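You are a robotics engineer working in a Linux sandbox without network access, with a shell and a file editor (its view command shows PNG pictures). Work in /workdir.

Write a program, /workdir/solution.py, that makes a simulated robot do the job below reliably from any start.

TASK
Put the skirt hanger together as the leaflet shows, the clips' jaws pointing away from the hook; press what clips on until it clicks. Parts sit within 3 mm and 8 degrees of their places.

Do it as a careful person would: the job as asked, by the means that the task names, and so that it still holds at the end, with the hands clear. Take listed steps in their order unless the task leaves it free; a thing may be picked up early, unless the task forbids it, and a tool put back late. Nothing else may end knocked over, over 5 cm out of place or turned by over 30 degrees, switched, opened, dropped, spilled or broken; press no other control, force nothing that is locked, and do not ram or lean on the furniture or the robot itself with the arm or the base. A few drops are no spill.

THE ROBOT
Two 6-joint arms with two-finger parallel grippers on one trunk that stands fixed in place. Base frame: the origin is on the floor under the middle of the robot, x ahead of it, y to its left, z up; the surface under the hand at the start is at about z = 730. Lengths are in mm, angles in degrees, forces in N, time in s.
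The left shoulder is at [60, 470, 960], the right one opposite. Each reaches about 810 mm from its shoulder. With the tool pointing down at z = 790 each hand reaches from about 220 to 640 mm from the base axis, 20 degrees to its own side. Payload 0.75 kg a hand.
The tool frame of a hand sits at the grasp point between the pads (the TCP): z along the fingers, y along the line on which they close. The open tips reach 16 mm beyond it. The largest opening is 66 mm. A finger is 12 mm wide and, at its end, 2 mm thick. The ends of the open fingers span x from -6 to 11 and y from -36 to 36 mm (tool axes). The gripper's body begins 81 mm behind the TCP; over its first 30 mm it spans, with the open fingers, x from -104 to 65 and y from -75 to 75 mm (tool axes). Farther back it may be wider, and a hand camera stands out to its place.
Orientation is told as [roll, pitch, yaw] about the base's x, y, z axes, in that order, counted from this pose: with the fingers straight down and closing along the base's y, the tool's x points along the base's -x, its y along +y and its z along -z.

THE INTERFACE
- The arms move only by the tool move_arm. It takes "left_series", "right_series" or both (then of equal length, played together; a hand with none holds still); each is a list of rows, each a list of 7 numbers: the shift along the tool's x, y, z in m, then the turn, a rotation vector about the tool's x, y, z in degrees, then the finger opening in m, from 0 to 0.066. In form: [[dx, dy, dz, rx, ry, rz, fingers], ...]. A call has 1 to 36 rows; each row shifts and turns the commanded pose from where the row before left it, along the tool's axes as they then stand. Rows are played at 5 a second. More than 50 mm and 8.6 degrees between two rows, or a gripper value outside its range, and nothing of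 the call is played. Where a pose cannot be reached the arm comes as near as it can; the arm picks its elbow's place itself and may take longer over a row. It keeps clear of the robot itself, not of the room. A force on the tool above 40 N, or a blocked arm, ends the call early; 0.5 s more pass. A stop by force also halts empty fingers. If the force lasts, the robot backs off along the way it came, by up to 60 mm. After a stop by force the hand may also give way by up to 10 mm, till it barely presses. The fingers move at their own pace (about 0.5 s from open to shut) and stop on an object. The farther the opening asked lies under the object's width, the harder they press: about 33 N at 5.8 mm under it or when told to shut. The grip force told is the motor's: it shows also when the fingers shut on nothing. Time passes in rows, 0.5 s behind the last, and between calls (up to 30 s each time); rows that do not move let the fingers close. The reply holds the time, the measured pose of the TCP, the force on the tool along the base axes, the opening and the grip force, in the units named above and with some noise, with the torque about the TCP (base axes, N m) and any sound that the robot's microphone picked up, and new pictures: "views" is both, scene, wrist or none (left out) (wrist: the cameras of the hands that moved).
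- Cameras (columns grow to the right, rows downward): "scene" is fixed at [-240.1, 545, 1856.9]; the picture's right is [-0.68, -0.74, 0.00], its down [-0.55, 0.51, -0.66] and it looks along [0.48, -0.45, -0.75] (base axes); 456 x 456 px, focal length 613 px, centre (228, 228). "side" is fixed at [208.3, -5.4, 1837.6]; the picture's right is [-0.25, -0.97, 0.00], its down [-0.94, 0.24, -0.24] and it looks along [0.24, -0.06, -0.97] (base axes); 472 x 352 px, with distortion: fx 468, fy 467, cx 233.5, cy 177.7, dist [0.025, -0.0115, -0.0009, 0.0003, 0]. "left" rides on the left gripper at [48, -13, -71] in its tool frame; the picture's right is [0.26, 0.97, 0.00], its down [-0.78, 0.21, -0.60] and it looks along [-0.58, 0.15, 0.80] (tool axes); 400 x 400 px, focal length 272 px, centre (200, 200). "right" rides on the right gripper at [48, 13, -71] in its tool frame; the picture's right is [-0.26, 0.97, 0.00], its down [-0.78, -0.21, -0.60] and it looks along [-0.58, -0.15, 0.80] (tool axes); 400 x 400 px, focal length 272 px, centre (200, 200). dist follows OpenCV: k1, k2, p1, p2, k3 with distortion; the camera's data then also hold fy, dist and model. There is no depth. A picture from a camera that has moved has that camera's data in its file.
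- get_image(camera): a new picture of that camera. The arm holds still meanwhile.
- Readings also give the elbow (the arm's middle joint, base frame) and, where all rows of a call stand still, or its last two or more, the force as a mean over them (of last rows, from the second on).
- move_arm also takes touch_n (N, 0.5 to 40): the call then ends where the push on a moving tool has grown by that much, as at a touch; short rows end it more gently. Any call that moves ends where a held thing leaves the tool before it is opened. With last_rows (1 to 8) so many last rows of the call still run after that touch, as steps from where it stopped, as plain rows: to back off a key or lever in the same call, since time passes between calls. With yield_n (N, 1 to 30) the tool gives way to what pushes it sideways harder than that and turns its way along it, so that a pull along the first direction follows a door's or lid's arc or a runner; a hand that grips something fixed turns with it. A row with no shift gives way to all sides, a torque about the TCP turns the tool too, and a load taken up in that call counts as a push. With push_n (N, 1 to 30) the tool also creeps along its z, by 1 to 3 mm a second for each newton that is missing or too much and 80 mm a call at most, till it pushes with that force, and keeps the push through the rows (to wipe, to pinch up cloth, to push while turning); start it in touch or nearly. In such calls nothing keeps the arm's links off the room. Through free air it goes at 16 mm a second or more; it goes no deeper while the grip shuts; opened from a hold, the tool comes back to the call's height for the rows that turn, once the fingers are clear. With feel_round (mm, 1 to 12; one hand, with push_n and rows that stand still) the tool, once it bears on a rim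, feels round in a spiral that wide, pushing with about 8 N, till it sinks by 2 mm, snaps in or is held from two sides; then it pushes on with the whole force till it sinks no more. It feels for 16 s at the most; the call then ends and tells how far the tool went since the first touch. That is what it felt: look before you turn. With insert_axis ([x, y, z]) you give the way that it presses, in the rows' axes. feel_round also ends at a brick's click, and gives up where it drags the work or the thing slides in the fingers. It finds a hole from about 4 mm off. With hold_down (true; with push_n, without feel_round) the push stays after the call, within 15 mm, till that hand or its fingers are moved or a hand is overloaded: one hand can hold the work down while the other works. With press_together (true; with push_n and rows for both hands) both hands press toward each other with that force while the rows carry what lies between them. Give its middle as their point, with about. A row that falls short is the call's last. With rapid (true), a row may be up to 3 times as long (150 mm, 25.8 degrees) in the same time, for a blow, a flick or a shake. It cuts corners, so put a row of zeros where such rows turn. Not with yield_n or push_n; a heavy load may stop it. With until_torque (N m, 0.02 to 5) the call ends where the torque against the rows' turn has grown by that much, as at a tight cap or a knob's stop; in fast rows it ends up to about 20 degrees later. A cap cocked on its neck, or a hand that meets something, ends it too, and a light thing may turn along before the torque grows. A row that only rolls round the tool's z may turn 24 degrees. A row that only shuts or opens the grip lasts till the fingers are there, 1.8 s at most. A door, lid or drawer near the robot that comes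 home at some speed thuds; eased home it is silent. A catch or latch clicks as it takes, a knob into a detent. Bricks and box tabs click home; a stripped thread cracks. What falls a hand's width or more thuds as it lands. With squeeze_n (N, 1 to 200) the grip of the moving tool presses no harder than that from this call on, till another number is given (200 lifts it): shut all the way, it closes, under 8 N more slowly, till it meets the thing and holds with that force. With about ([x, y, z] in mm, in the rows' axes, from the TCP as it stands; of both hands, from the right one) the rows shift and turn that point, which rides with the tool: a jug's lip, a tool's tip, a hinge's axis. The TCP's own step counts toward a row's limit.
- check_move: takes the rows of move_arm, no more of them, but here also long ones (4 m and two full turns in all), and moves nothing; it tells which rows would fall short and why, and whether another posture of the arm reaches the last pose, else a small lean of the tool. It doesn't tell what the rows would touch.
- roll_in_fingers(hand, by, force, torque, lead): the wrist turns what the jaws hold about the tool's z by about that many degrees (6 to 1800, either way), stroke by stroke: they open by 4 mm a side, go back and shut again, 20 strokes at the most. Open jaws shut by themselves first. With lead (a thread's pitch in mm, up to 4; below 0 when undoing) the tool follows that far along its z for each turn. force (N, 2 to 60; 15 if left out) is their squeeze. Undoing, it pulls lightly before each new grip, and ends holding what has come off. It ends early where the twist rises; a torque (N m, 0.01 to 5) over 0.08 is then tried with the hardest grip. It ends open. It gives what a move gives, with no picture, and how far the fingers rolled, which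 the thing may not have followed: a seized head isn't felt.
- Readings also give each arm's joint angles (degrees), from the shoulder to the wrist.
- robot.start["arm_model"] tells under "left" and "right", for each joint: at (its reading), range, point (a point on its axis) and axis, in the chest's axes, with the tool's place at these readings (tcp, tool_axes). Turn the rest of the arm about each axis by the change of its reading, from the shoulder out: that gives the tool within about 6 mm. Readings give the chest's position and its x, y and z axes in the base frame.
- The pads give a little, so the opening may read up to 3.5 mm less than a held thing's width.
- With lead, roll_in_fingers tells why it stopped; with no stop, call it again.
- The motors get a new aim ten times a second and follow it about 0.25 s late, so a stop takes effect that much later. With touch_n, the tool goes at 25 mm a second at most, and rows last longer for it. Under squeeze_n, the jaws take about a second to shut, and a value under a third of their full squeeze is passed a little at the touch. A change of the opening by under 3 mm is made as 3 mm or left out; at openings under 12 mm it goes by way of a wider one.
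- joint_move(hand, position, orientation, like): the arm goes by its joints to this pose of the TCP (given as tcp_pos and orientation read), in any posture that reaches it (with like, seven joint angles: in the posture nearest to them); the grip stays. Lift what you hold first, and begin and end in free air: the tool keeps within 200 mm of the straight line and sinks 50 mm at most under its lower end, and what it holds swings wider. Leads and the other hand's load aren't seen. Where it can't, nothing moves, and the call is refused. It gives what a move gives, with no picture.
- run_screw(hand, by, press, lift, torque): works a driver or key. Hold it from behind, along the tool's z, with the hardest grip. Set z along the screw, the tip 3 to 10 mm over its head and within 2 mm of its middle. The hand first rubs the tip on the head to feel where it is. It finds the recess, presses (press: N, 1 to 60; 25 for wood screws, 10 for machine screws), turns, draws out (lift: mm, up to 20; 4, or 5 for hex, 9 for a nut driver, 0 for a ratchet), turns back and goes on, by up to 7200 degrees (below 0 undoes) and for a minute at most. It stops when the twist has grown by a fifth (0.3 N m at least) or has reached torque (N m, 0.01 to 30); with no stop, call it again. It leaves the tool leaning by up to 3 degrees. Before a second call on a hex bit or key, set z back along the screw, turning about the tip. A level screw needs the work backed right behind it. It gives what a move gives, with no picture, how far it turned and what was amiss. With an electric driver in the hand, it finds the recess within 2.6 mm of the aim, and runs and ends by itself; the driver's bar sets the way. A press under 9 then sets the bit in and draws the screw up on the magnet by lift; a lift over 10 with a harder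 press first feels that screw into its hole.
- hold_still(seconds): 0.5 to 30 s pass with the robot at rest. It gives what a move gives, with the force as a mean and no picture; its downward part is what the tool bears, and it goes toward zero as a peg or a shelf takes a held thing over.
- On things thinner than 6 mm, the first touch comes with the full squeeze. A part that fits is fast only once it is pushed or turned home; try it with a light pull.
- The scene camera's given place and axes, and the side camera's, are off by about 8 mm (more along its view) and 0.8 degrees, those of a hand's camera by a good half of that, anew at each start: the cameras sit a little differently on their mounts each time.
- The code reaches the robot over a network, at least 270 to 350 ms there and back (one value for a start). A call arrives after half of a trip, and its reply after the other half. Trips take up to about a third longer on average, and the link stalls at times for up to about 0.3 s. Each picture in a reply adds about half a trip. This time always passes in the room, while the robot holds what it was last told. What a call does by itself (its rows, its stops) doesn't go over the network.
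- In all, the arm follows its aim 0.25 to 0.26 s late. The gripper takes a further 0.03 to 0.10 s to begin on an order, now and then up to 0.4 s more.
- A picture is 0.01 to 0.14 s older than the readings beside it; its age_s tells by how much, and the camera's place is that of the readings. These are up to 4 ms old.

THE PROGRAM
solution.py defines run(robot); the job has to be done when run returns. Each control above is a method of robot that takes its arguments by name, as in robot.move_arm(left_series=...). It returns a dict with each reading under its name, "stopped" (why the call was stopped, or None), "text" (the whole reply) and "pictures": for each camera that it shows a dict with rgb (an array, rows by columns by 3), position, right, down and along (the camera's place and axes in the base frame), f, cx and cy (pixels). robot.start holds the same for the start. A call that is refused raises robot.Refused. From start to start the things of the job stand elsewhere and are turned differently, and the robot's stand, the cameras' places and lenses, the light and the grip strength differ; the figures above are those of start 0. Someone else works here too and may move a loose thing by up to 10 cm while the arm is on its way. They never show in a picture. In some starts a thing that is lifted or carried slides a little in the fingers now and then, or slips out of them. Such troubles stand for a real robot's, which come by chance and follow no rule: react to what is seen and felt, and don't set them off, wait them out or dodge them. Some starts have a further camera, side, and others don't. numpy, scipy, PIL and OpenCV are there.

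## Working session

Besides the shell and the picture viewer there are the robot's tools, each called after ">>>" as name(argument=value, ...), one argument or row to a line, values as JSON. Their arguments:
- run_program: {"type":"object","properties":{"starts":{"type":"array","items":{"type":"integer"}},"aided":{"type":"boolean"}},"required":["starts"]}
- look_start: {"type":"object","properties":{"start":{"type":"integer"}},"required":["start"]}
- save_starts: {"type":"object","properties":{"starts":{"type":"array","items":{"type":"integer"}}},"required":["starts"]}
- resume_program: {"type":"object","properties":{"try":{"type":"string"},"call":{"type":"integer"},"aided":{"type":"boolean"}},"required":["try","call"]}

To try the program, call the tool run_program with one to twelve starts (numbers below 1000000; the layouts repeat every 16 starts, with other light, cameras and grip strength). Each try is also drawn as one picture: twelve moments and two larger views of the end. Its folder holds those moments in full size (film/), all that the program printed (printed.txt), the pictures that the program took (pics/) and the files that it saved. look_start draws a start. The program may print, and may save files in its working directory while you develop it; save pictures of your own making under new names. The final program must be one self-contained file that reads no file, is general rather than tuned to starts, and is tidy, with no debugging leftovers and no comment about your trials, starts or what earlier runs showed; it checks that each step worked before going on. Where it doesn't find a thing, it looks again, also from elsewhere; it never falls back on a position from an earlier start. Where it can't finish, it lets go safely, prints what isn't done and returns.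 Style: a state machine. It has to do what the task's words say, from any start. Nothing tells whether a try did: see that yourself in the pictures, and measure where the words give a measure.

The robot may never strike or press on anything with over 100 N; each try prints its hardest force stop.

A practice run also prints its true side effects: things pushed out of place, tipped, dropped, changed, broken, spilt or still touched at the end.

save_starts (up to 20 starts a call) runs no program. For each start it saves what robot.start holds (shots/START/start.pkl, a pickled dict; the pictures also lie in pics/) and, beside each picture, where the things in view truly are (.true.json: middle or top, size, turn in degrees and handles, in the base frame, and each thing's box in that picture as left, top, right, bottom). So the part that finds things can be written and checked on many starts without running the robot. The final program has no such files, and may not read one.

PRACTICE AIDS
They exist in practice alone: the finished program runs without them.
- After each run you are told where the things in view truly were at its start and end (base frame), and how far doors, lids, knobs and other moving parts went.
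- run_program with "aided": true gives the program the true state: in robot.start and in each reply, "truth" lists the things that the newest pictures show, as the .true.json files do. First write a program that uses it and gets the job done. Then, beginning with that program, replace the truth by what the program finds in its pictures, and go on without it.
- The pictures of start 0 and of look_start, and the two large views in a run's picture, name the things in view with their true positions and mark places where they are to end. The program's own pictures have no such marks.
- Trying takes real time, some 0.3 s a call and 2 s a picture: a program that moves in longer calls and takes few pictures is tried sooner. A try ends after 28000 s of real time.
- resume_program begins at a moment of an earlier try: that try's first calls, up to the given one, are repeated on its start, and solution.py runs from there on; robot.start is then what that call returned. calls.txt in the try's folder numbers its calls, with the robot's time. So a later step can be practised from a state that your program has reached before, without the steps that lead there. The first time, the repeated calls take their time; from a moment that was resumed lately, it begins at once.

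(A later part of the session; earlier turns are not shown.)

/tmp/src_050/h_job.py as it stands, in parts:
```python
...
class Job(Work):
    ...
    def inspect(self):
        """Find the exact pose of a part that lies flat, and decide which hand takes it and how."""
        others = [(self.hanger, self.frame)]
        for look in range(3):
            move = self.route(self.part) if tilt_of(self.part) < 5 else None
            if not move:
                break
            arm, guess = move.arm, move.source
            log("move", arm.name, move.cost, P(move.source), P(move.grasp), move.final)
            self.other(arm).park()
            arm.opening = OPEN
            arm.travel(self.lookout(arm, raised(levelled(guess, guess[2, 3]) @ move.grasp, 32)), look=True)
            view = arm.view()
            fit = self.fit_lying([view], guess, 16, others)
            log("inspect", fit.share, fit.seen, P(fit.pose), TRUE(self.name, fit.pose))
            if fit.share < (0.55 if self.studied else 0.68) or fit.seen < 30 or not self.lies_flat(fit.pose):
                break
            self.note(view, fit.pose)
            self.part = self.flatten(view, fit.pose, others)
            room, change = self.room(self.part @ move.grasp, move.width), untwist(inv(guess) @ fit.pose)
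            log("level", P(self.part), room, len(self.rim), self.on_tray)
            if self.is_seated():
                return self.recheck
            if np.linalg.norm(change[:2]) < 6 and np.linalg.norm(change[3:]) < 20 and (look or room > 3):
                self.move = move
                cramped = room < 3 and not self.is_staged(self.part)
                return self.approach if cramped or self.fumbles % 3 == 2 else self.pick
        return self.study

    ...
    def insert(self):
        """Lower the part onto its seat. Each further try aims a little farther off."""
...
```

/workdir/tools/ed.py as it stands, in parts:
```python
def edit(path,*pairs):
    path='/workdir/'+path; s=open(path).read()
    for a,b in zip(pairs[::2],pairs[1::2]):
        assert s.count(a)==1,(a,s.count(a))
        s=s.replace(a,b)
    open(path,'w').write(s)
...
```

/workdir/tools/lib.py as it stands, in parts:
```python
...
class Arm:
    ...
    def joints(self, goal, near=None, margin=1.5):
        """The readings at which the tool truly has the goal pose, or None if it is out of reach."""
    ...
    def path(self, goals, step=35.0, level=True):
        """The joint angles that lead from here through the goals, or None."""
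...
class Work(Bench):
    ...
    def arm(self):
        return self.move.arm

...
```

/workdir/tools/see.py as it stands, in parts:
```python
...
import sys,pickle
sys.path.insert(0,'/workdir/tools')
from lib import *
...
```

View /workdir/runs/050_start318/film.png

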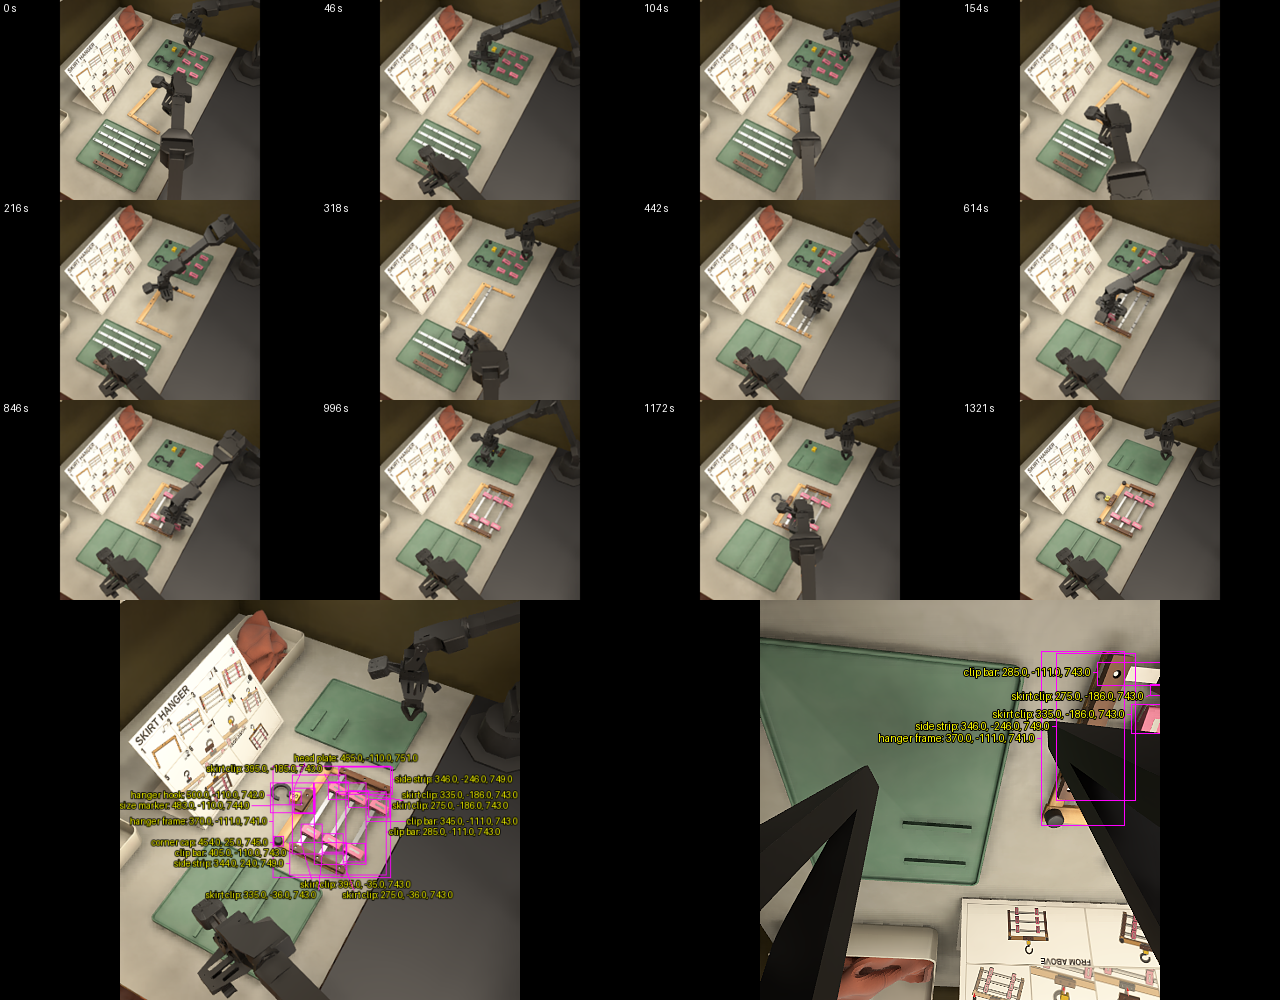

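```bash
cd /workdir && python3 tools/final.py /tmp/final_050.py; cp /tmp/final_050.py final_050.py; cat src/a_geom.py src/b_shapes.py src/c_parts.py
```

```text
LEFT P
longest line 120 lines 2104
"""Put the skirt hanger together as its leaflet shows.

Lengths are in mm, angles in degrees; a pose is a 4 x 4 matrix in the base frame.
"""
from collections import namedtuple
from contextlib import suppress
from itertools import product

import cv2
import numpy as np

# ---------------------------------------------------------------------------- geometry

UP = np.array([0.0, 0.0, 1.0])
HAND_DOWN = np.diag([-1.0, 1.0, -1.0])


def unit(v):
    return v / np.maximum(np.linalg.norm(v, axis=-1, keepdims=True), 1e-12)


def ramp(x, low, high):
    """0 at low, 1 at high, constant beyond them."""
    return np.clip((x - low) / (high - low), 0, 1)


def wrap(angle, period=360):
    return (angle + period / 2) % period - period / 2


def rot(vector):
    """The rotation matrix of a rotation vector."""
    return cv2.Rodrigues(np.radians(np.asarray(vector, float)))[0]


def rotvec(R):
    """The rotation vector of a rotation matrix."""
    axis = np.array([R[2, 1] - R[1, 2], R[0, 2] - R[2, 0], R[1, 0] - R[0, 1]]) / 2
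    sine, cosine = np.linalg.norm(axis), (np.trace(R) - 1) / 2
    if cosine < -0.999:
        return np.degrees(cv2.Rodrigues(np.ascontiguousarray(R))[0].ravel())
    return np.degrees(np.arctan2(sine, cosine)) * unit(axis)


def pose(place=(0, 0, 0), R=np.eye(3)):
    T = np.eye(4)
    T[:3, :3], T[:3, 3] = R, place
    return T


def flat(x, y, z, yaw=0.0):
    return pose((x, y, z), rot((0, 0, yaw)))


def twist(six):
    return pose(six[:3], rot(six[3:]))


def untwist(T):
    return np.r_[T[:3, 3], rotvec(T[:3, :3])]


def inv(T):
    return pose(-T[:3, :3].T @ T[:3, 3], T[:3, :3].T)


def act(T, points):
    return np.asarray(points, float) @ T[:3, :3].T + T[:3, 3]


def raised(T, height):
    return pose((0, 0, height)) @ T


def yaw_of(T):
    return np.degrees(np.arctan2(T[1, 0] - T[0, 1], T[0, 0] + T[1, 1]))


def tilt_of(T):
    return np.degrees(np.arccos(np.clip(T[2, 2], -1, 1)))


def levelled(T, z):
    return flat(T[0, 3], T[1, 3], z, yaw_of(T))


def righting(T, direction):
    """The smallest turn, as a rotation vector, that makes a direction of a pose point up."""
    direction = T[:3, :3] @ direction
    return np.degrees(np.arccos(np.clip(direction[2], -1, 1))) * unit(np.cross(direction, UP))


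def apart(A, B):
    """The distance of two poses as seen from above."""
    return np.linalg.norm(A[:2, 3] - B[:2, 3])


def hand(yaw, lean=0.0):
    """Tool axes with the fingers down, turned by yaw; lean swings the tips away from the camera."""
    return rot((0, 0, yaw)) @ rot((0, -lean, 0)) @ HAND_DOWN


# ---------------------------------------------------------------------------- shapes

WOOD, STEEL, PIN, BROWN, PINK, LABEL, YELLOW, DARK, RIB, HOLE, FINGER, GREEN = range(12)


def rectangle(x0, x1, y0, y1):
    return np.array([(x0, y0), (x1, y0), (x1, y1), (x0, y1)], float)


def arc(x, y, radius, count, start=0, stop=360):
    a = np.radians(np.linspace(start, stop, count, endpoint=stop - start != 360))
    radius = radius * 2 / (1 + np.cos((a[1] - a[0]) / 2))
    return np.c_[x + radius * np.cos(a), y + radius * np.sin(a)]


class Shape:
    """A rigid thing: points on its edges, which are sought in pictures, and convex blocks, which hide."""

    def __init__(self, step=2.0):
        self.step, self.rows, self.blocks = step, [], []

    def edge(self, a, b, face1, face2, stuff, radius=0.0, crisp=False):
        """An edge between two faces; a crisp one shows even where both faces do."""
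        a, b = np.asarray(a, float), np.asarray(b, float)
        length = np.linalg.norm(b - a)
        count = max(1, round(length / self.step))
        for f in (np.arange(count) + 0.5) / count:
            self.rows.append([*(a + f * (b - a)), *((b - a) / length), *face1, *face2,
                              radius, crisp, stuff, length / count])

    def wall(self, line, z0, z1, stuff, radius=0.0, crisp=False, closed=True, rim_only=False):
        """An upright wall along a line that has the material on its left."""
        ahead = unit(np.roll(line, -1, 0) - line)
        if not closed:
            ahead[-1] = ahead[-2]
        out = np.c_[ahead[:, 1], -ahead[:, 0], np.zeros(len(line))]
        before = np.roll(out, 1, 0)
        core = np.c_[line, np.zeros(len(line))] - radius * (out + before) / (1.001 + (out * before).sum(1))[:, None]
        low, high = UP * (z0 + radius), UP * (z1 - radius)
        for i in range(len(line) if closed else len(line) - 1):
            a, b = core[i], core[(i + 1) % len(line)]
            self.edge(a + high, b + high, UP, out[i], stuff, radius, crisp or rim_only)
            if not rim_only:
                self.edge(a + low, b + low, -UP, out[i], stuff, radius)
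                if closed or i:
                    self.edge(a + low, a + high, before[i], out[i], stuff, radius)

    def block(self, outline, z0, z1, stuff):
        ahead = unit(np.roll(outline, -1, 0) - outline)
        out = np.c_[ahead[:, 1], -ahead[:, 0], np.zeros(len(outline))]
        corners = np.array([(x, y, z) for x, y in outline for z in (z0, z1)])
        self.blocks.append((np.vstack([out, UP, -UP]), np.r_[(out[:, :2] * outline).sum(1), z1, -z0], stuff, corners))

    def prism(self, outline, z0, z1, stuff, **style):
        self.wall(outline, z0, z1, stuff, **style)
        self.block(outline, z0, z1, stuff)

    def underside(self, outline, stuff):
        """An outline that is sought only where the shape shows from below."""
        for a, b in zip(outline, np.roll(outline, -1, 0)):
            self.edge((*a, 0), (*b, 0), -UP, 0.05 * unit(np.cross((*(b - a), 0), UP)) - UP, stuff, crisp=True)

    def hole(self, x, y, radius, z):
        self.wall(arc(x, y, radius, 20)[::-1], 0, z, HOLE, rim_only=True)
        self.underside(arc(x, y, radius, 20)[::-1], HOLE)

    def add(self, other, T, edges=True):
        """Take in another shape at the pose T."""
        rows = np.array(other.rows, float)
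        rows[:, :12] = (rows[:, :12].reshape(-1, 3) @ T[:3, :3].T).reshape(-1, 12)
        rows[:, :3] += T[:3, 3]
        self.rows += rows.tolist() if edges else []
        for normals, offsets, stuff, corners in other.blocks:
            normals = normals @ T[:3, :3].T
            self.blocks.append((normals, offsets + normals @ T[:3, 3], stuff, act(T, corners)))
        return self.done()

    def done(self):
        rows = np.array(self.rows, float)
        self.points, self.along, self.face1, self.face2 = (rows[:, i:i + 3] for i in (0, 3, 6, 9))
        self.radius, self.crisp, self.length = rows[:, 12], rows[:, 13] > 0, rows[:, 15]
        self.stuff = rows[:, 14].astype(int)
        self.corners = np.vstack([corners for *_, corners in self.blocks] or self.points)
        self.size = np.ptp(self.corners, axis=0)
        self.centre = self.corners.min(0) + self.size / 2
        return self

    def heights(self, T):
        """How high the lowest and the highest corner are at the pose T."""
        z = act(T, self.corners)[:, 2]
        return z.min(), z.max()

    def contour(self, eye):
        """Edge points as seen from eye, their outward sense, and which are outline and which crease."""
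        sight = unit(eye - self.points)
        shows1, shows2 = (self.face1 * sight).sum(1) > 0, (self.face2 * sight).sum(1) > 0
        outline, crease = shows1 != shows2, shows1 & shows2 & self.crisp
        both = self.face1 + self.face2
        out = unit(np.cross(self.along, sight))
        out *= np.sign((out * np.where(outline[:, None], both, self.face2 - self.face1)).sum(1) + 1e-9)[:, None]
        points = self.points + self.radius[:, None] * np.where(outline[:, None], out, unit(both))
        return points, out, outline, crease

    def hides(self, eye, points, backed_by=None):
        """Which points lie behind a block, or in front of a block of the stuff backed_by."""
        hidden = np.zeros(len(points), bool)
        rays = points - eye
        reach = 1 - 1 / np.linalg.norm(rays, axis=1)
        for normals, offsets, stuff, _ in self.blocks:
            slope = normals @ rays.T
            t = (offsets - normals @ eye)[:, None] / np.where(np.abs(slope) < 1e-9, 1e-9, slope)
            enter, leave = np.where(slope < 0, t, -1e9).max(0), np.where(slope >= 0, t, 1e9).min(0)
            limit = reach if backed_by is None else np.where(backed_by == stuff, 9, reach)
            hidden |= (enter < leave) & (leave > 0) & (enter < limit)
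        return hidden


# Each part's origin is the middle of its underside. The frame's +y points to the hook.
TABLE, TRAY, TRAY_RIM = 730.0, 735.0, 741.0
LEG_X, RAIL_Y, BAR_YS, CLIP_X, HOOK_PIN_X = 135.0, 86.0, (36.0, -24.0, -84.0), 75.0, 16.0


def frame_shape():
    s = Shape(2.5)
    s.prism(rectangle(-146, 146, 73.5, 98.5), 0, 7.8, WOOD, radius=1)
    for k in (-1, 1):
        s.prism(rectangle(k * LEG_X - 8.8, k * LEG_X + 8.8, -97.8, 74.5), 0, 7.6, WOOD, radius=1)
        for x, y, top in [(LEG_X, y, 20.7) for y in BAR_YS] + [(LEG_X, RAIL_Y, 15.6), (HOOK_PIN_X, RAIL_Y, 21.2)]:
            s.prism(arc(k * x, y, 2.9, 12), 7.8, top - 1.6, PIN)
            s.wall(arc(k * x, y, 1.9, 10), 0, top, STEEL, rim_only=True)
    return s.done()


def ribs_shape():
    s = Shape()
    s.block(rectangle(-144, 144, -5.9, 5.9), 0, 5.4, STEEL)
    for x in (-89.7, -60.3, 60.3, 89.7):
        s.prism(rectangle(x - 1.4, x + 1.4, -5.9, 5.9), 5.4, 8.2, RIB)
    return s.done()


def bar_shape():
    s = ribs_shape()
    s.wall(rectangle(-144, 144, -5.9, 5.9), 0, 5.4, STEEL, rim_only=True)
    s.underside(rectangle(-144, 144, -5.9, 5.9), STEEL)
    for k in (-1, 1):
        s.edge((k * 144, -5.9, 0), (k * 144, 5.9, 0), -UP, (k, 0, 0), STEEL)
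        s.hole(k * LEG_X, 0, 3.5, 5.4)
    return s.done()


def strip_shape():
    s = Shape()
    s.prism(rectangle(-9, 9, -74, 74), 0, 8.8, BROWN, crisp=True)
    for y in (-60, 0, 60):
        s.hole(0, y, 3.25, 8.8)
    return s.done()


def clip_shape():
    """A wedge with the jaws at its thin end (-y) and the slot for the bar under its thick end."""
    profile = np.array([(-22.6, 0), (4.1, 0), (4.1, 10.1), (16.9, 10.1), (16.9, 0), (24.4, 0), (24.4, 18.7),
                        (17, 18.6), (-22.6, 11), (-5, 10.1), (24.4, 10.1), (4.1, 16.1), (-5, 14.4)])
    body, spring = Shape(1.5), Shape(1.5)
    body.wall(profile[:9], -11.8, 11.8, PINK, radius=0.7)
    for corners in ([0, 1, 11, 8], [4, 5, 6, 7], [9, 10, 6, 7, 12]):
        body.block(profile[corners], -11.8, 11.8, PINK)
    spring.wall(rectangle(-3.05, 3.05, -13.5, 12.6), 0, 0, LABEL, rim_only=True)
    return Shape().add(body, pose(R=np.eye(3)[[2, 0, 1]])).add(spring, twist((0, 0, 15.6, 10.5, 0, 0)))


def hook_shape():
    s = Shape(1.5)
    s.prism(rectangle(-26.9, 26.9, -53.8, -32.1), 0, 7, DARK, crisp=True)
    s.prism(rectangle(-4.8, 4.8, -33, 5), 0.5, 7.5, DARK, crisp=True)
    for k in (-1, 1):
        s.hole(k * HOOK_PIN_X, -43, 3.7, 7)
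    outer, inner = arc(0.4, 28.3, 27.2, 30, -75, 195), arc(0.4, 28.3, 18.9, 30, -75, 195)
    s.wall(outer, 0.5, 7.5, DARK, crisp=True, closed=False)
    s.wall(inner[::-1], 0.5, 7.5, DARK, crisp=True, closed=False)
    for i in range(0, 27, 3):
        s.block(np.array([inner[i], outer[i], outer[i + 3], inner[i + 3]]), 0.5, 7.5, DARK)
    return s.done()


def plate_shape():
    s = Shape(1.5)
    s.prism(rectangle(-35.9, 35.9, -11.9, 11.9), 0, 8.6, BROWN, crisp=True)
    for k in (-1, 1):
        s.hole(k * HOOK_PIN_X, 0, 3.35, 8.6)
    return s.done()


def marker_shape():
    s = Shape(1.2)
    s.prism(rectangle(-12.85, 12.85, -10.9, 10.9), 11.8, 16.8, YELLOW, crisp=True)
    s.prism(rectangle(-12.85, -5.9, -10.9, 10.9), 0, 12.3, YELLOW)
    s.prism(rectangle(5.9, 12.85, -10.9, 10.9), 0, 12.3, YELLOW)
    return s.done()


def cap_shape():
    s = Shape(1.2)
    s.prism(arc(0, 0, 10.85, 40), 0, 14, DARK, radius=1)
    return s.done()


def bore_shape():
    s = Shape(1.2)
    s.underside(arc(0, 0, 3, 20)[::-1], HOLE)
    return s.done()


def finger_shape(opening):
    """The outline of both fingers in the tool frame."""
    s = Shape()
    for k in (-1, 1):
        def at(x, y, z):
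            return x, k * (y + opening / 2), z
        inward, near = np.array([0, -k, 0.0]), np.array([1.0, 0, 0])
        s.edge(at(0.5, 0, 15.7), at(7.2, 0, 15.7), inward, inward, FINGER, crisp=True)
        s.edge(at(-2.1, 0.27, 13), at(-17.6, 4.55, -30), inward, inward, FINGER, crisp=True)
        s.edge(at(9.4, 3.6, 12.1), at(15.86, 17.7, -20), near, near, FINGER, crisp=True)
    s.done()
    s.contour = lambda eye: (s.points, s.face1, s.crisp, ~s.crisp)
    return s


FINGER_PIECES = ([(-1.1, 0, 15.7), (8.7, 0, 15.7), (8.7, 2.1, 15.7), (-1.1, 2.1, 15.7), (-28, 7.4, -59),
                  (16, 17, -20), (16, 3, -21), (18, 26, -37)],
                 [(-18, 6, -30), (19, 5, -25), (12, 28, -28), (30, 6, -52), (27, 58, -64), (-24, 7, -67),
                  (-20, 60, -65)])
SHAPES = {"frame": frame_shape(), "bar": bar_shape(), "strip": strip_shape(), "clip": clip_shape(),
          "hook": hook_shape(), "plate": plate_shape(), "marker": marker_shape(), "cap": cap_shape()}
MARKS = {"bar": ribs_shape(), "cap": bore_shape()}  # what tells a part's top from its underside
```

```bash
cd /workdir && cat src/f_bench.py; awk '{n=substr($1,2)+0} n>=422 && n<=470' runs/050_start314/out.txt | grep -v STATE | cut -c1-170
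```

```text
# ---------------------------------------------------------------------------- the bench

Sighting = namedtuple("Sighting", "arm q view lay frame weight", defaults=(None, None))
Touch = namedtuple("Touch", "arm q lay", defaults=(0,))


class Bench:
    """Both arms and the frame. Sightings of the frame tell where it lies and how far the arms' readings are off."""
    ERROR_SPREAD = np.array([1, 1.5, 1.5, 2.5, 2.5, 2, 6, 6, 4, 0.3, 0.3, 0.3])

    def __init__(self, robot):
        self.robot = robot
        self.arms = self.left, self.right = Arm(robot, "left"), Arm(robot, "right")
        self.lays, self.sightings, self.touches = [], [], []
        self.random = np.random.default_rng(1)
        self.frame, self.hanger, self.drags = None, frame_shape(), 0

    def search_frame(self, arm, attempt):
        """A rough pose of the frame from pictures taken high above the table, or None."""
        x, y = ((340, -130), (420, -60), (300, -220), (440, -200))[attempt % 4]
        place, views = np.array([x, y if arm is self.right else y + 170, 1020.0]), []
        for turn, lean in ((0, -20), (-15, 12), (40, -5)):
            goal = arm.over(place, -arm.side * (15 + turn), 0, lean)
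            if goal is not None:
                arm.travel(goal, look=True)
                arm.find_mount()
                views.append(arm.view())
        score, guess = Plan(views).spot(SHAPES["frame"], WOOD, TABLE, 7.7)[0]
        log("search", score, guess[:2, 3], yaw_of(guess))
        return guess if score > 0.35 else None

    def fit_sighting(self, s, sigma):
        """The sighting with the frame fitted in its picture, or None if it does not show there."""
        s.view.camera = s.arm.camera_pose(s.q)
        fit = s.view.fit(self.hanger, self.lay(s.lay), sigma, pose(act(s.arm.true_pose(s.q), (0, 0, -40))))
        log("sight", s.arm.name, fit.seen, fit.share, untwist(inv(self.lay(s.lay)) @ fit.pose))
        if fit.share < 0.6 or fit.seen < 60:
            return None
        spread = np.linalg.inv(fit.information + 1e-4 * np.eye(6)) + np.diag([0.4] * 3 + [0.2] * 3) ** 2
        return s._replace(frame=inv(s.view.camera) @ fit.pose, weight=np.linalg.cholesky(np.linalg.inv(spread)).T)

    def sight_frame(self, arm, sigma):
        """Add the frame in the arm's picture to the calibration. Tells whether it was seen."""
        sighting = self.fit_sighting(Sighting(arm, arm.q, arm.view(), len(self.lays) - 1), sigma)
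        if sighting:
            self.sightings.append(sighting)
            self.adjust()
            self.frame = self.lay(-1)
        return bool(sighting)

    def refine(self):
        """Fit all sightings anew, since a fit from a rough calibration may have caught the wrong edges."""
        for scale in (2, 1.5, 1, 0.7):
            sigma = np.array([1, 1, 1, 0.25, 0.25, 0.25]) * scale
            self.sightings = [self.fit_sighting(s, sigma) or s for s in self.sightings]
            self.adjust()

    def adjust(self):
        """The arms' errors and the frame's places that agree best with all sightings and touches."""
        def sighting_miss(s, error, lay):
            pivot = pose(act(s.arm.true_pose(s.q), (0, 0, -40)))
            seen = s.arm.camera_pose(s.q, error) @ s.frame
            return s.weight @ untwist(inv(pivot) @ seen @ inv(flat(lay[0], lay[1], TABLE, lay[2])) @ pivot)

        def touch_miss(t, error, lay):
            return (act(t.arm.true_pose(t.q, error), TIP)[2:] - TABLE) / 0.2

        n = len(self.ERROR_SPREAD)
        x = np.r_[self.left.error, self.right.error, np.ravel(self.lays)]
        prior = np.r_[np.tile(self.ERROR_SPREAD ** -2, 2), np.zeros(len(x) - 2 * n)]
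        records = [(s, sighting_miss) for s in self.sightings] + [(t, touch_miss) for t in self.touches]
        for sweep in range(3):
            H, g = np.diag(prior + 1e-6), prior * x
            for record, miss in records:
                used = np.r_[np.arange(n) + n * self.arms.index(record.arm), np.arange(3) + 2 * n + 3 * record.lay]
                r, *nudged = (miss(record, v[:n], v[n:]) for v in x[used] + 0.01 * np.eye(n + 4, n + 3, -1))
                J = (nudged - r).T / 0.01
                trust = 1 / max(1, np.linalg.norm(r) / 4) if sweep else 1
                H[np.ix_(used, used)] += trust * J.T @ J
                g[used] += trust * J.T @ r
            x = x - np.linalg.solve(H, g)
        self.left.error, self.right.error, self.lays = x[:n], x[n:2 * n], list(x[2 * n:].reshape(-1, 3))

    def lay(self, index):
        return flat(*self.lays[index][:2], TABLE, self.lays[index][2])

    def viewpoint(self, arm, heights):
        """A pose that shows much of the frame, in a posture unlike those that have seen it before."""
        known = [s.q for s in self.sightings if s.arm is arm] + [arm.q]
        best, merit = None, 0
        for _ in range(40):
            point = act(self.frame, (self.random.choice((-120, 120)), self.random.choice((70, 70, -50)), 8))
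            T = arm.over(point, arm.bearing(point) + self.random.uniform(-150, 150), self.random.uniform(*heights),
                         self.random.uniform(-12, 22))
            if T is None or T[0, 3] > 520:
                continue
            view = View(arm.picture(), T @ arm.mount, arm.white)
            view.mask_fingers(T, OPEN)
            shown = view.visible(SHAPES["frame"], self.frame, ())[3].sum()
            novelty = min(np.linalg.norm((arm.joints(T) - q) * (1, 1, 1, 1, 1, 0.3)) for q in known)
            if min(shown, 350) * novelty > merit:
                best, merit = T, min(shown, 350) * novelty
        return best

    def calibrate(self, arm, count):
        """Look at the frame from several sides. Tells whether it was where it was thought to be."""
        seen = 0
        for _ in range(count + 3):
            known = sum(s.arm is arm for s in self.sightings)
            goal = self.viewpoint(arm, (170, 220) if known < 2 else (70, 150))
            if goal is not None:
                arm.travel(goal, look=True)
                fresh = not any(s.lay == len(self.lays) - 1 for s in self.sightings)
                scale = 1 if known < 2 or fresh else 0.4
                seen += self.sight_frame(arm, np.array([7, 7, 6, 2, 2, 2.5]) * scale)
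            if seen == count:
                return True
        return False

    def locate(self, arm, count):
        """Search for the frame and take so many sightings of it. Tells whether it was found."""
        self.other(arm).park()
        for attempt in range(6):
            guess = self.search_frame(arm, attempt)
            if guess is not None:
                self.frame = guess
                self.lays.append(np.array([guess[0, 3], guess[1, 3], yaw_of(guess)]))
                if self.calibrate(arm, count):
                    return True
        return False

    def tie(self, arm, lay):
        """If the arm finds the frame where it saw it before, the other arm's sightings since are of the same place."""
        self.other(arm).park()
        self.frame = self.lay(lay)
        arm.travel(self.viewpoint(arm, (100, 150)), look=True)
        if not self.see_frame(arm, (3, 3, 3, 0.7, 0.7, 1)) or apart(self.frame, self.lay(lay)) > 3:
            return False
        self.sightings = [s._replace(lay=len(self.lays) - 1) if s.lay == lay else s for s in self.sightings]
        self.adjust()
        self.frame = self.lay(-1)
        return True

    def sound(self, arm, point):
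        """Touch the bare table with the shut fingers, and add that to the calibration."""
        goal = pinch(point, arm.bearing(point))
        if arm.joints(raised(goal, 60)) is None or arm.joints(raised(goal, -6)) is None:
            return
        arm.opening = 0
        arm.travel(raised(goal, 12))
        arm.go(raised(goal, -6), step=2, free=False)
        miss = act(arm.tool, TIP)[2] - TABLE
        log("sound", arm.name, point, miss, arm.force)
        if abs(miss) < 4:
            self.touches.append(Touch(arm, arm.q))
        arm.go(raised(goal, 40), free=False)
        arm.opening = OPEN
        self.adjust()

    def map_from(self, arm, goals):
        self.other(arm).park()
        views = []
        for goal in goals:
            if goal is not None:
                arm.travel(goal, look=True)
                views.append(arm.view())
        return Plan(views)

    def survey(self, arm, middle):
        """A map of a third of the table."""
        spots = ((290, -70), (290, 70), (430, -80), (430, 50), (530, -20))
        return self.map_from(arm, [arm.over(np.array([x, middle + y, TABLE]), 0, 230) for x, y in spots])

    def look_around(self, arm, points, height, lean):
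        """A map of the table around three points, each seen from another side if that is in reach."""
        def side(point, turns):
            yaws = arm.bearing(point) + np.array(turns)
            goals = (arm.over(point + rot(UP * yaw) @ (15, 0, 0), yaw, height + more, lean)
                     for more, yaw in product((0, 60), yaws))
            return next((T for T in goals if T is not None), None)

        return self.map_from(arm, map(side, points, ((-85, -130, -50), (0, 25, -25, 170), (85, 130, 50))))

    def frame_way(self, goal, lane):
        """Poses that take the frame to the goal; it is turned in the middle of the lane between the trays."""
        (x, y), yaw = self.frame[:2, 3], yaw_of(self.frame)
        end = np.array([*goal[:2, 3], yaw + wrap(yaw_of(goal) - yaw)])
        corners = [np.array([x, y, yaw]), end]
        if abs(end[2] - yaw) > 8:
            corners[1:1] = np.array([(x, lane, yaw), (end[0], lane, yaw), (end[0], lane, end[2])])
        way = corners[:1]
        for a, b in zip(corners, corners[1:]):
            count = int(np.abs((b - a) / (25, 25, 8)).max() + 0.8)
            way += [a + (b - a) * (k + 1) / count for k in range(count)]
        return [flat(x, y, TABLE, yaw) for x, y, yaw in way]

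    def frame_hold(self, way):
        """The arm and the grasp that take the frame farthest along a way, the wood's width there, and how far."""
        spots = [(k * LEG_X, y, 90, 17.6) for k in (-1, 1) for y in (-54, 6, 56)]
        spots += [(x, RAIL_Y, 0, 25) for x in (-105, -55, 55, 105)]
        best, merit = None, 0
        free = [arm for arm in self.arms if not arm.laden]
        for arm, (x, y, yaw, width), turn, lean in product(free, spots, (0, 180), (0, 20, -20)):
            grasp = pinch((x, y, 1.5 + 0.08 * abs(lean)), yaw + turn, lean)
            q = arm.joints(way[0] @ grasp)
            if q is None or act(way[0], (x, y, 0))[0] > 500 or arm.joints(raised(way[0] @ grasp, 60)) is None:
                continue
            reached, margin = 0, 20
            while reached < len(way) and q is not None and arm.chain.margin(q) > 4:
                reached, margin = reached + 1, min(margin, arm.chain.margin(q))
                q = arm.joints(way[reached % len(way)] @ grasp, q)
            worth = reached - 1 + 0.03 * margin - 0.02 * abs(lean) + 0.5 * self.drags * self.random.random()
            if reached > 1 and worth > merit:
                best, merit = (arm, grasp, width, reached), worth
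        return best

    def see_frame(self, arm, sigma, pivot=None, others=(), shape=None):
        """Bring the frame's pose up to date from the arm's picture. Tells whether it was seen."""
        fit = arm.view().fit(shape or self.hanger, levelled(self.frame, TABLE), sigma, pivot, others)
        log("see frame", arm.name, fit.seen, fit.share, untwist(inv(self.frame) @ fit.pose))
        if fit.share > (0.45 if apart(fit.pose, self.frame) < 4 else 0.58) and fit.seen > 40:
            self.frame = fit.pose
            return True
        return False

    def frame_is_gone(self, arm, others=()):
        """Bring the frame's pose up to date if the arm's picture should show it. Tells whether it is not there."""
        pivot = pose(act(arm.tool, (30, 0, 40)))
        return (arm.view().visible(self.hanger, self.frame, others)[3].sum() > 55
                and not any(self.see_frame(arm, (s, s, 0.3, 0.15, 0.15, s / 2.5), pivot, others) for s in (4, 9)))

    def drag_frame(self, way):
        """Take the frame along a way as far as one grasp allows. Tells whether it was seen afterwards."""
        hold = self.frame_hold(way)
        if hold is None:
            return False
        arm, grasp, width, reached = hold
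        self.drags += 1
        log("drag", arm.name, P(grasp), reached, len(way))
        self.other(arm).park()
        arm.opening = OPEN
        arm.travel(raised(self.frame @ grasp, 50), look=True)
        if not self.see_frame(arm, (3, 3, 2, 0.5, 0.5, 1), pose(act(self.frame @ grasp, TIP))):
            return False
        arm.opening = width + 20
        arm.descend(self.frame @ grasp, 14)
        arm.grip(0)
        held = inv(arm.tool) @ self.frame
        log("gripped", arm.width, P(held))
        if abs(arm.width - width) < 4:
            rise = self.frame[2, 3] - TABLE
            arm.go(*(raised(T, rise) @ inv(held) for T in way[1:reached]), step=15)
        log("dragged", arm.width, arm.force)
        self.frame = levelled(arm.tool @ held, TABLE)
        arm.grip(width + 20)
        arm.lift(25)
        arm.opening = OPEN
        arm.go(raised(arm.tool, 45), look=True)
        seen = self.see_frame(arm, (4, 4, 2, 0.5, 0.5, 3), pose(act(self.frame @ grasp, TIP)))
        self.frame = levelled(self.frame, TABLE)
        return seen

    def other(self, arm):
        return self.right if arm is self.left else self.left


#423 see frame right 153.37 0.81 [-1.15 -0.61  1.04 -0.13 -0.08 -0.5 ]
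#423 CHECK cap 1.0 [ 0.9  -0.24 -2.54 -0.02  0.04 -0.  ] 
#423 MARK 15 t= 1031.4 cpu 52
#423 move right 0.13 (538.0 -504.0 735.0 y0.0 t0.0) (3.8 0.0 19.7 y0.0 t180.0) True
#424 inspect 0.93 53.78 (542.0 -504.7 732.0 y0.0 t0.2) 
#424 level (541.8 -504.6 733.0 y0.0 t0.0) -2.68 140 True
#424 move right 21.14 (541.8 -504.6 733.0 y120.0 t0.0) (3.8 0.0 19.7 y0.0 t180.0) True
#425 inspect 0.83 52.19 (542.3 -504.6 731.5 y120.0 t0.1) 
#425 level (542.4 -504.9 732.7 y120.0 t0.0) -1.04 168 True
#425 RESCUE ('right', 16, '(542.5 -508.7 757.1 y-93.6 t180.0)', np.float64(21.73349856143823), '(85.0 148.0 0.0 y90.0 t0.0)', '(88.8 148.0 24.5 y-0.0 t180.0)')
#429 at [-0.5  -0.57  0.46 -0.03 -0.17 -0.22] [ 1.  -0.4  1.8] 28.73
#430 grip 20.6 [-3.8  0.   3.7]
#430 appears [ 0.36 -0.26  0.82  0.03  0.35 -0.  ] 0.81
#432 held 1.0 36.92 [ 0.05 -0.06  0.51 -0.    0.01  0.  ] 20.6
#432 see frame right 196.25 0.8 [ 0.23  1.66 -0.28 -0.07  0.06  0.41]
#435 laid [ 1.45 -0.26  1.17  0.19 -0.42 -0.12]
#437 move right 0.03 (524.1 -180.4 730.3 y30.3 t0.0) (3.8 0.0 19.7 y0.0 t180.0) True
#438 inspect 1.0 45.26 (525.6 -180.6 726.4 y30.3 t0.1) 
#438 level (525.1 -180.8 727.7 y30.3 t0.0) 54.11 0 False
#440 SETBACK pick:1866 descend:884 go:862
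#445 found [(0.79, '(524.0 -182.0 738.0 y0.0 t0.0)'), (0.7, '(374.0 -2.0 738.0 y0.0 t0.0)'), (0.55, '(432.0 0.0 738.0 y0.0 t0.0)')]
#445 move right 3.18 (524.0 -182.0 738.0 y30.0 t0.0) (3.8 0.0 19.7 y0.0 t180.0) True
#446 inspect 1.0 49.01 (525.4 -180.8 727.1 y30.0 t0.2) 
#446 level (525.1 -180.8 728.1 y30.0 t0.0) 54.46 0 False
#449 SETBACK pick:1866 descend:884 go:862
#454 found [(0.78, '(524.0 -182.0 738.0 y0.0 t0.0)'), (0.69, '(374.0 -2.0 738.0 y0.0 t0.0)'), (0.52, '(432.0 0.0 738.0 y0.0 t0.0)')]
#454 move right 5.76 (524.0 -182.0 738.0 y-90.0 t0.0) (3.8 0.0 19.7 y0.0 t180.0) True
#455 inspect 0.96 52.13 (525.3 -180.1 727.7 y-90.0 t0.2) 
#455 level (525.4 -180.0 728.4 y-90.0 t0.0) 36.74 0 False
#455 RESCUE ('right', 6, '(521.7 -179.4 745.9 y-8.8 t180.0)', np.float64(21.73349856143823), '(85.0 148.0 0.0 y-135.0 t0.0)', '(82.3 145.3 17.5 y0.0 t180.0)')
#460 at [-0.24 -0.82  0.07  0.05 -0.08  0.07] [-7.7 -3.9  2.3] 36.74
#461 grip 20.3 [-4.5 -2.3  3.1]
#461 appears [ 0.76 -0.25 -0.03 -0.04 -0.1  -0.  ] 0.84
#463 held 0.9 33.5 [-0.08  0.01  0.25  0.03  0.43 -0.02] 20.3
#463 see frame right 710.46 0.75 [ 1.04  0.31 -0.2   0.34  0.05  0.05]
#468 laid [ 0.62 -1.51  0.34 -0.4  -0.09 -0.15]
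#470 move right 0.33 (524.4 -181.3 730.9 y45.3 t0.0) (3.8 0.0 19.7 y0.0 t180.0) True
```

```bash
cd /workdir && cat > /tmp/e1.py <<'EOF'
import sys; sys.path.insert(0,'/workdir/tools')
from ed import *
edit('src/h_job.py','''            if np.linalg.norm(change[:2]) < 6 and np.linalg.norm(change[3:]) < 20 and (look or room > 3):
''','''            same = np.linalg.norm(change[:2]) < 6 and np.linalg.norm(change[3:]) < 20
            if same and (look or room > 3) and arm.joints(self.part @ move.grasp) is not None:
''')
EOF
python3 /tmp/e1.py; cat tools/ins.py | head -40; python3 tools/ins.py 048 049 050 | cut -c1-200
```

```text
import re,glob,sys,numpy as np
np.set_printoptions(suppress=True,precision=2,linewidth=200)
def vec(l,k=0): return np.array([float(x) for x in re.findall(r'\[([^\]]*)\]',l)[k].split()])
def records(prefixes):
  R=[]
  for pre in prefixes:
    for f in sorted(glob.glob(f'/workdir/runs/{pre}_*/out.txt')):
        cur=None; name=None; arm=None
        for l in open(f):
            w=l.split()
            if len(w)<2: continue
            if w[1]=='STATE': name=w[3]
            elif w[1]=='move': arm=w[2]
            elif w[1]=='appears':
                cur=dict(run=f.split('/')[-2],n=int(w[0][1:]),name=name,arm=arm,app=vec(l),share=float(w[-1]),probes=[],press=[],hover=[],done=False,click=False,check=None); R.append(cur)
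            elif cur is None: continue
            elif w[1]=='probe': cur['probes'].append(vec(l))
            elif w[1]=='hover': cur['hover'].append(l)
            elif w[1]=='press': cur['press'].append(vec(l))
            elif w[1]=='IN': cur['in']=True
            elif w[1]=='CHECK' and cur['check'] is None: cur['check']=vec(l)
            elif w[1]=='MARK': cur['done']=True; cur=None
  return [r for r in R if r['probes']]
if __name__=='__main__':
    R=records(sys.argv[1:])
    for name in('bar','strip','clip','hook','plate','marker','cap'):
        S=[r for r in R if r['name']==name]
        A=np.array([r['app'] for r in S]); n=np.array([len(r['probes']) for r in S])
        print(name,len(S),'first-try %.2f'%(n==1).mean(),'mean tries %.2f'%n.mean(),'app mean',A.mean(0)[:3],'sd',A.std(0)[:3])
        d=np.hypot(*(A-A.mean(0))[:,[0,2]].T)
        for lo,hi in((0,.7),(.7,1.3),(1.3,2),(2,9)):
            m=(d>=lo)&(d<hi)
            if m.any(): print('    |d| %.1f-%.1f n=%d first %.2f mean %.2f'%(lo,hi,m.sum(),(n[m]==1).mean(),n[m].mean()))
        D=[r for r in S if r['done'] and r['press']]
        z=np.array([r['press'][0][2] for r in D]); az=np.array([r['app'][2] for r in D])
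        print('    seated z mean %.2f sd %.2f; slope on app z %.2f corr %.2f'%(z.mean(),z.std(),np.polyfit(az,z,1)[0],np.corrcoef(az,z)[0,1]))
    for r in R:
        if len(r['probes'])>=4: print(r['run'],r['n'],r['name'],r['arm'],r['app'],len(r['probes']),r['done'],np.array([p[2] for p in r['probes']]).round(1))
bar 93 first-try 0.69 mean tries 1.72 app mean [-1.03 -0.04  0.06] sd [1.09 0.13 1.13]
    |d| 0.0-0.7 n=19 first 0.79 mean 1.21
    |d| 0.7-1.3 n=37 first 0.70 mean 1.70
    |d| 1.3-2.0 n=20 first 0.60 mean 1.45
    |d| 2.0-9.0 n=17 first 0.65 mean 2.65
    seated z mean 0.38 sd 0.75; slope on app z 0.26 corr 0.38
strip 59 first-try 0.80 mean tries 1.42 app mean [ 0.49 -0.   -0.68] sd [0.61 0.14 0.58]
    |d| 0.0-0.7 n=35 first 0.83 mean 1.26
    |d| 0.7-1.3 n=16 first 0.81 mean 1.75
    |d| 1.3-2.0 n=8 first 0.62 mean 1.50
    seated z mean 1.39 sd 0.68; slope on app z 0.61 corr 0.51
clip 174 first-try 0.91 mean tries 1.10 app mean [ 0.76 -0.06 -0.66] sd [0.61 0.15 0.49]
    |d| 0.0-0.7 n=99 first 0.94 mean 1.07
    |d| 0.7-1.3 n=64 first 0.86 mean 1.16
    |d| 1.3-2.0 n=11 first 1.00 mean 1.00
    seated z mean 1.98 sd 0.84; slope on app z 0.74 corr 0.44
hook 29 first-try 0.72 mean tries 1.45 app mean [-0.1   0.16 -0.43] sd [0.6  0.1  0.41]
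    |d| 0.0-0.7 n=21 first 0.81 mean 1.33
    |d| 0.7-1.3 n=6 first 0.67 mean 1.33
    |d| 1.3-2.0 n=2 first 0.00 mean 3.00
    seated z mean 2.47 sd 0.61; slope on app z 0.65 corr 0.43
plate 33 first-try 0.52 mean tries 2.61 app mean [ 0.38 -0.19 -0.93] sd [1.09 0.2  1.67]
    |d| 0.0-0.7 n=11 first 0.73 mean 1.45
    |d| 0.7-1.3 n=9 first 0.67 mean 2.67
    |d| 1.3-2.0 n=7 first 0.29 mean 3.57
    |d| 2.0-9.0 n=6 first 0.17 mean 3.50
    seated z mean 0.97 sd 1.05; slope on app z 0.64 corr 0.59
marker 29 first-try 0.66 mean tries 1.66 app mean [-0.78 -0.06  0.56] sd [0.77 0.14 0.53]
    |d| 0.0-0.7 n=17 first 0.71 mean 1.59
    |d| 0.7-1.3 n=7 first 0.57 mean 1.71
    |d| 1.3-2.0 n=5 first 0.60 mean 1.80
    seated z mean 0.60 sd 0.78; slope on app z 0.85 corr 0.58
cap 58 first-try 0.86 mean tries 1.14 app mean [-0.74 -0.15 -0.04] sd [0.56 0.1  0.78]
    |d| 0.0-0.7 n=21 first 0.76 mean 1.24
    |d| 0.7-1.3 n=29 first 0.90 mean 1.10
    |d| 1.3-2.0 n=8 first 1.00 mean 1.00
    seated z mean -0.75 sd 1.09; slope on app z 0.20 corr 0.14
048_start301 79 bar right [-2.22  0.08  2.22 -0.08 -0.04 -0.18] 10 False [11.  16.2 10.3 10.3 10.  16.3 10.7  4.6 10.1  9.8]
048_start301 262 bar right [-1.69  0.08  0.32 -0.03  0.15 -0.04] 10 False [15.   8.5  9.7  8.6  8.6 14.  14.3  9.  13.4 13.5]
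048_start301 354 bar right [-1.42  0.11  2.35 -0.07 -0.03 -0.19] 10 False [16.6 10.4 16.4 10.2 16.1 10.2  9.5  9.7  9.7  9.4]
048_start301 483 bar left [-2.42  0.03  1.91  0.12 -0.05 -0.04] 4 True [13.9 14.1 14.1  3.8]
048_start301 550 strip right [ 0.57  0.38 -1.44 -0.43  0.49  0.34] 10 False [ 5.7 10.3 11.4 11.6 12.  11.2 13.1 13.6 14.3 13.8]
048_start305 150 bar left [-3.5   0.11  1.91  0.16 -1.62  0.16] 6 True [15.5 15.9 13.5 13.4 13.4  7.2]
048_start308 407 marker right [-0.57  0.05  0.99  0.28 -0.92  0.12] 5 True [11.  10.6 11.2 11.6  4.7]
048_start309 437 plate right [-0.61  0.25 -0.72 -0.01  1.15  0.12] 9 True [8.1 8.  8.1 7.6 7.7 7.5 7.1 7.3 4.4]
048_start311 146 bar left [ 0.09 -0.02  0.37  0.07 -1.68  0.37] 5 True [13.1 14.2 13.7 14.2  5.9]
048_start311 567 plate right [ 1.66 -0.07 -0.23 -0.15  2.4   0.23] 10 False [6.6 7.3 7.4 6.7 6.5 6.8 6.7 6.3 6.8 6.4]
049_start301 388 marker right [-0.85 -0.17 -0.05 -0.03 -1.91 -0.02] 4 True [ 9.8 10.3 11.1  6. ]
049_start309 425 plate right [-1.11 -0.42  1.27  0.12 -0.86  0.13] 8 True [7.8 7.7 7.7 7.4 7.9 7.5 6.2 3.8]
050_start312 393 marker right [ 0.26 -0.08  1.2  -0.   -0.94 -0.06] 4 True [11.5 12.8 12.9  6.4]
050_start313 167 strip right [ 0.09  0.01 -0.93 -0.07 -0.36  0.07] 4 True [7.7 6.2 7.5 2.2]
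050_start315 373 plate right [ 0.1  -0.59 -1.59  0.77 -1.48 -0.15] 7 True [5.5 5.9 2.6 6.5 2.4 8.2 2.4]
050_start316 367 plate right [ 0.63 -0.56 -0.52  0.99 -0.73 -0.33] 4 True [4.2 4.2 6.5 4.5]
050_start316 424 marker right [-2.36 -0.19  0.69  0.13 -1.72  0.1 ] 4 True [10.2 10.1 10.   6.9]
050_start318 416 plate right [-0.62 -0.25  0.13  0.52  0.29 -0.05] 7 True [7.1 7.2 6.2 8.7 5.6 4.8 1.6]
050_start322 375 hook right [ 0.28  0.26 -0.51 -0.51  0.48  0.22] 4 True [14.8 13.8 13.7  7.7]
```

```bash
cd /workdir && for r in 315 318; do a=$(grep "MARK 12" runs/050_start$r/out.txt | cut -d' ' -f1 | tr -d '#'); b=$(grep "MARK 13" runs/050_start$r/out.txt | cut -d' ' -f1 | tr -d '#'); awk -v a=$a -v b=$b '{n=substr($1,2)+0} n>=a && n<=b' runs/050_start$r/out.txt | grep -E "appears|held|hover|probe|down|press|CHECK|IN" | grep -v STATE | cut -c1-110; echo; done
```

```text
#368 CHECK hook 0.76 [-0.48 -0.96  0.81 -6.93  1.7   0.16] 
#373 appears [ 0.1  -0.59 -1.59  0.77 -1.48 -0.15] 0.78
#375 held 0.89 205.32 [-0.21  0.59 -2.25  0.55  2.76  0.04] 22.8
#378 hover [ 0.02  0.79 10.11  0.28 -0.02 -0.05] 
#379 probe [ 0.93 -0.14  5.49  0.08 -0.12 -0.16] [-4.2 -5.7 11.1]
#381 held 0.85 203.66 [-0.31  0.75 -2.75  0.77  3.54  0.15] 22.8
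#388 hover [-0.44  0.26  8.79  0.11  0.1  -0.04] 
#389 probe [-1.6   1.88  5.88  0.2   0.1  -0.14] [-8.2 -8.   8.4]
#391 held 0.81 205.22 [-0.27  0.67 -2.49  0.83  3.33  0.05] 22.8
#395 hover [ 0.34  0.37  9.8   0.22 -0.08  0.16] 
#396 probe [-0.42  0.07  2.58  0.23  0.11  0.13] [-1.3 -1.7  6. ]
#397 down [-0.69  0.33  2.59  0.13  0.02  0.15] [-9.  -9.3  4.9]
#398 press [-1.42  1.13  1.09  0.33  0.21  0.23] [-1.8 -3.   9.8]
#399 press [-1.19  1.09  0.89  0.23  0.12  0.24] [-3.2 -3.3 15.8]
#400 press [-1.16  1.21  0.78  0.33  0.01  0.23] [-3.6 -2.7 22.2]
#401 press [-1.06  1.21  0.68  0.33  0.01  0.23] [-3.3 -3.3 27.6]
#404 held 0.87 202.4 [-0.31  0.74 -2.87  1.03  6.41 -0.03] 22.8
#408 hover [-0.11 -0.64  9.92  0.07 -0.17  0.29] 
#409 probe [-0.94  0.85  6.51  0.47  0.12  0.13] [-3.9 -3.7  9. ]
#411 held 0.87 202.35 [-0.3   0.73 -2.89  1.09  6.58 -0.07] 22.8
#413 hover [-0.48 -0.31  8.93  0.07 -0.14  0.05] 
#414 probe [ 1.04 -0.46  2.41 -0.22 -0.24 -0.04] [-8.5 -6.4  7.6]
#415 down [-1.26  1.78  2.53  0.09  0.06  0.24] [-9.2 -9.3  6.4]
#416 press [-2.01  2.88  1.7   0.69  0.06  0.46] [-4.5 -4.5 10.9]
#417 press [-1.87  3.01  1.39  0.8  -0.04  0.65] [-0.5 -0.5 17.3]
#418 press [-1.74  3.01  1.18  0.8  -0.14  0.86] [-2.9 -3.1 22.9]
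#419 press [-1.84  2.95  0.88  0.91 -0.14  0.94] [ 2.6  3.4 30.1]
#420 press [-1.61  2.95  0.97  0.91 -0.23  1.04] [-1.6 -1.5 35.6]
#423 held 0.91 199.78 [-0.43  0.77 -3.21  1.08  9.34  0.06] 22.8
#426 hover [-0.5   1.99  9.46  0.17  0.01  0.78] 
#427 probe [-2.7   4.74  8.16  0.76  0.41  0.78] [-6.8 -5.8  9.2]
#429 held 0.87 200.21 [ 1.52  0.74 -0.74  0.99 12.53  0.08] 22.8
#432 hover [ 0.68 -1.49  8.8   0.02 -0.    0.12] 
#433 probe [ 0.62 -0.93  2.39  0.13  0.28  0.07] [-0.5  0.8  6. ]
#434 down [ 0.5  -0.67  1.89  0.23  0.38  0.04] [2.  1.4 5.4]
#435 press [ 0.63 -0.85  0.84  0.43 -0.02  0.2 ] [-2.  -2.6 12.6]
#436 press [ 1.09 -0.98  0.6   0.54 -0.51  0.69] [-3.9 -4.  19. ]
#437 press [ 1.4  -0.9  -0.23  0.84 -0.81  0.93] [ 1.3  0.6 23.6]
#438 press [ 1.92 -0.83 -1.89  1.34 -1.11  1.22] [ 6.3  6.2 26. ]
#439 IN plate 6
#442 CHECK plate 0.76 [ 2.02  0.29  2.87  0.33 -0.81  0.82] 

#410 CHECK hook 0.74 [-0.55 -0.8   0.22 -6.79  1.86  0.12] 
#416 appears [-0.62 -0.25  0.13  0.52  0.29 -0.05] 0.91
#418 held 0.89 213.29 [ 0.91  0.21  1.57 -0.04  1.16  0.06] 22.8
#420 hover [ 0.56  0.42 10.29  0.13 -0.23  0.03] 
#421 probe [ 1.19 -0.45  7.11 -0.06 -0.22  0.13] [-4.4 -5.1 12.5]
#423 held 0.89 212.78 [ 0.93  0.17  1.86 -0.08  2.    0.14] 22.8
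#426 hover [ 0.63  0.33  8.38  0.1  -0.19 -0.1 ] 
#427 probe [ 1.31 -0.21  7.18 -0.1  -0.38 -0.2 ] [-8.4 -6.6 11.4]
#429 held 0.9 212.24 [ 0.91  0.22  1.47 -0.08  3.21  0.17] 22.8
#432 hover [-0.17  0.89  7.75  0.18 -0.15  0.02] 
#433 probe [ 1.27 -2.6   6.21 -0.42 -0.24 -0.11] [-7.4 -6.6  7.8]
#435 held 0.87 211.2 [ 0.94  0.19  1.68 -0.12  3.41  0.22] 22.8
#437 hover [-0.31 -0.75  9.13  0.08 -0.14 -0.18] 
#438 probe [ 2.59 -3.8   8.74 -0.34 -0.52 -0.1 ] [-8.8 -7.7 11.2]
#440 held 0.89 207.06 [ 2.4   0.24  3.79 -0.18  4.43  0.35] 22.8
#442 hover [ 0.39 -0.09  8.82  0.14 -0.09  0.28] 
#443 probe [-0.16  0.74  5.63  0.25  0.11  0.39] [-6.8 -6.8 11.8]
#444 down [0.38 0.2  5.63 0.15 0.01 0.39] [-5.3 -4.9 12. ]
#446 held 0.9 208.27 [ 2.42  0.21  3.85 -0.29  5.03  0.33] 22.8
#449 hover [-0.62  0.54  9.35 -0.07  0.01 -0.12] 
#450 probe [ 1.95 -3.46  4.76 -0.58 -0.47 -0.15] [-5.9 -5.1  6.8]
#451 down [ 1.14 -2.31  1.86 -0.47 -0.38 -0.03] [-0.9 -2.4  8.2]
#452 press [ 1.15 -2.5   1.67 -0.66 -0.37  0.36] [ 2.7  1.8 14.4]
#453 press [ 0.75 -2.35  0.24 -0.95  0.04  0.73] [ 2.2  2.5 17. ]
#454 press [-0.19 -2.43 -2.07 -1.33  0.55  1.2 ] [ 4.1  4.9 19.9]
#455 press [-1.6  -2.21 -4.22 -1.52  0.95  1.5 ] [ 4.3  4.3 24.3]
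#458 held 0.88 211.7 [-1.68  0.26 -0.7  -0.25  4.81  0.79] 22.8
#460 hover [-1.29 -0.26  8.4  -0.15 -0.   -0.06] 
#461 probe [ 0.43 -1.37  1.58 -0.05 -0.1   0.05] [-8.3 -7.2  6.5]
#462 down [ 0.95 -1.96  1.32 -0.35 -0.1   0.03] [-1.6 -0.4  6.6]
#463 press [ 0.93 -2.    1.13 -0.44  0.    0.12] [-0.5 -1.  13.5]
#464 press [ 0.73 -2.19  1.07 -0.74  0.11  0.3 ] [ 3.   3.7 20.3]
#465 press [ 0.26 -1.77 -0.08 -0.92  0.52  0.69] [ 2.   3.3 24.4]
#466 IN plate 6
#469 CHECK plate 0.71 [-0.41 -0.24  1.12 -0.13  0.92  0.32] 
```

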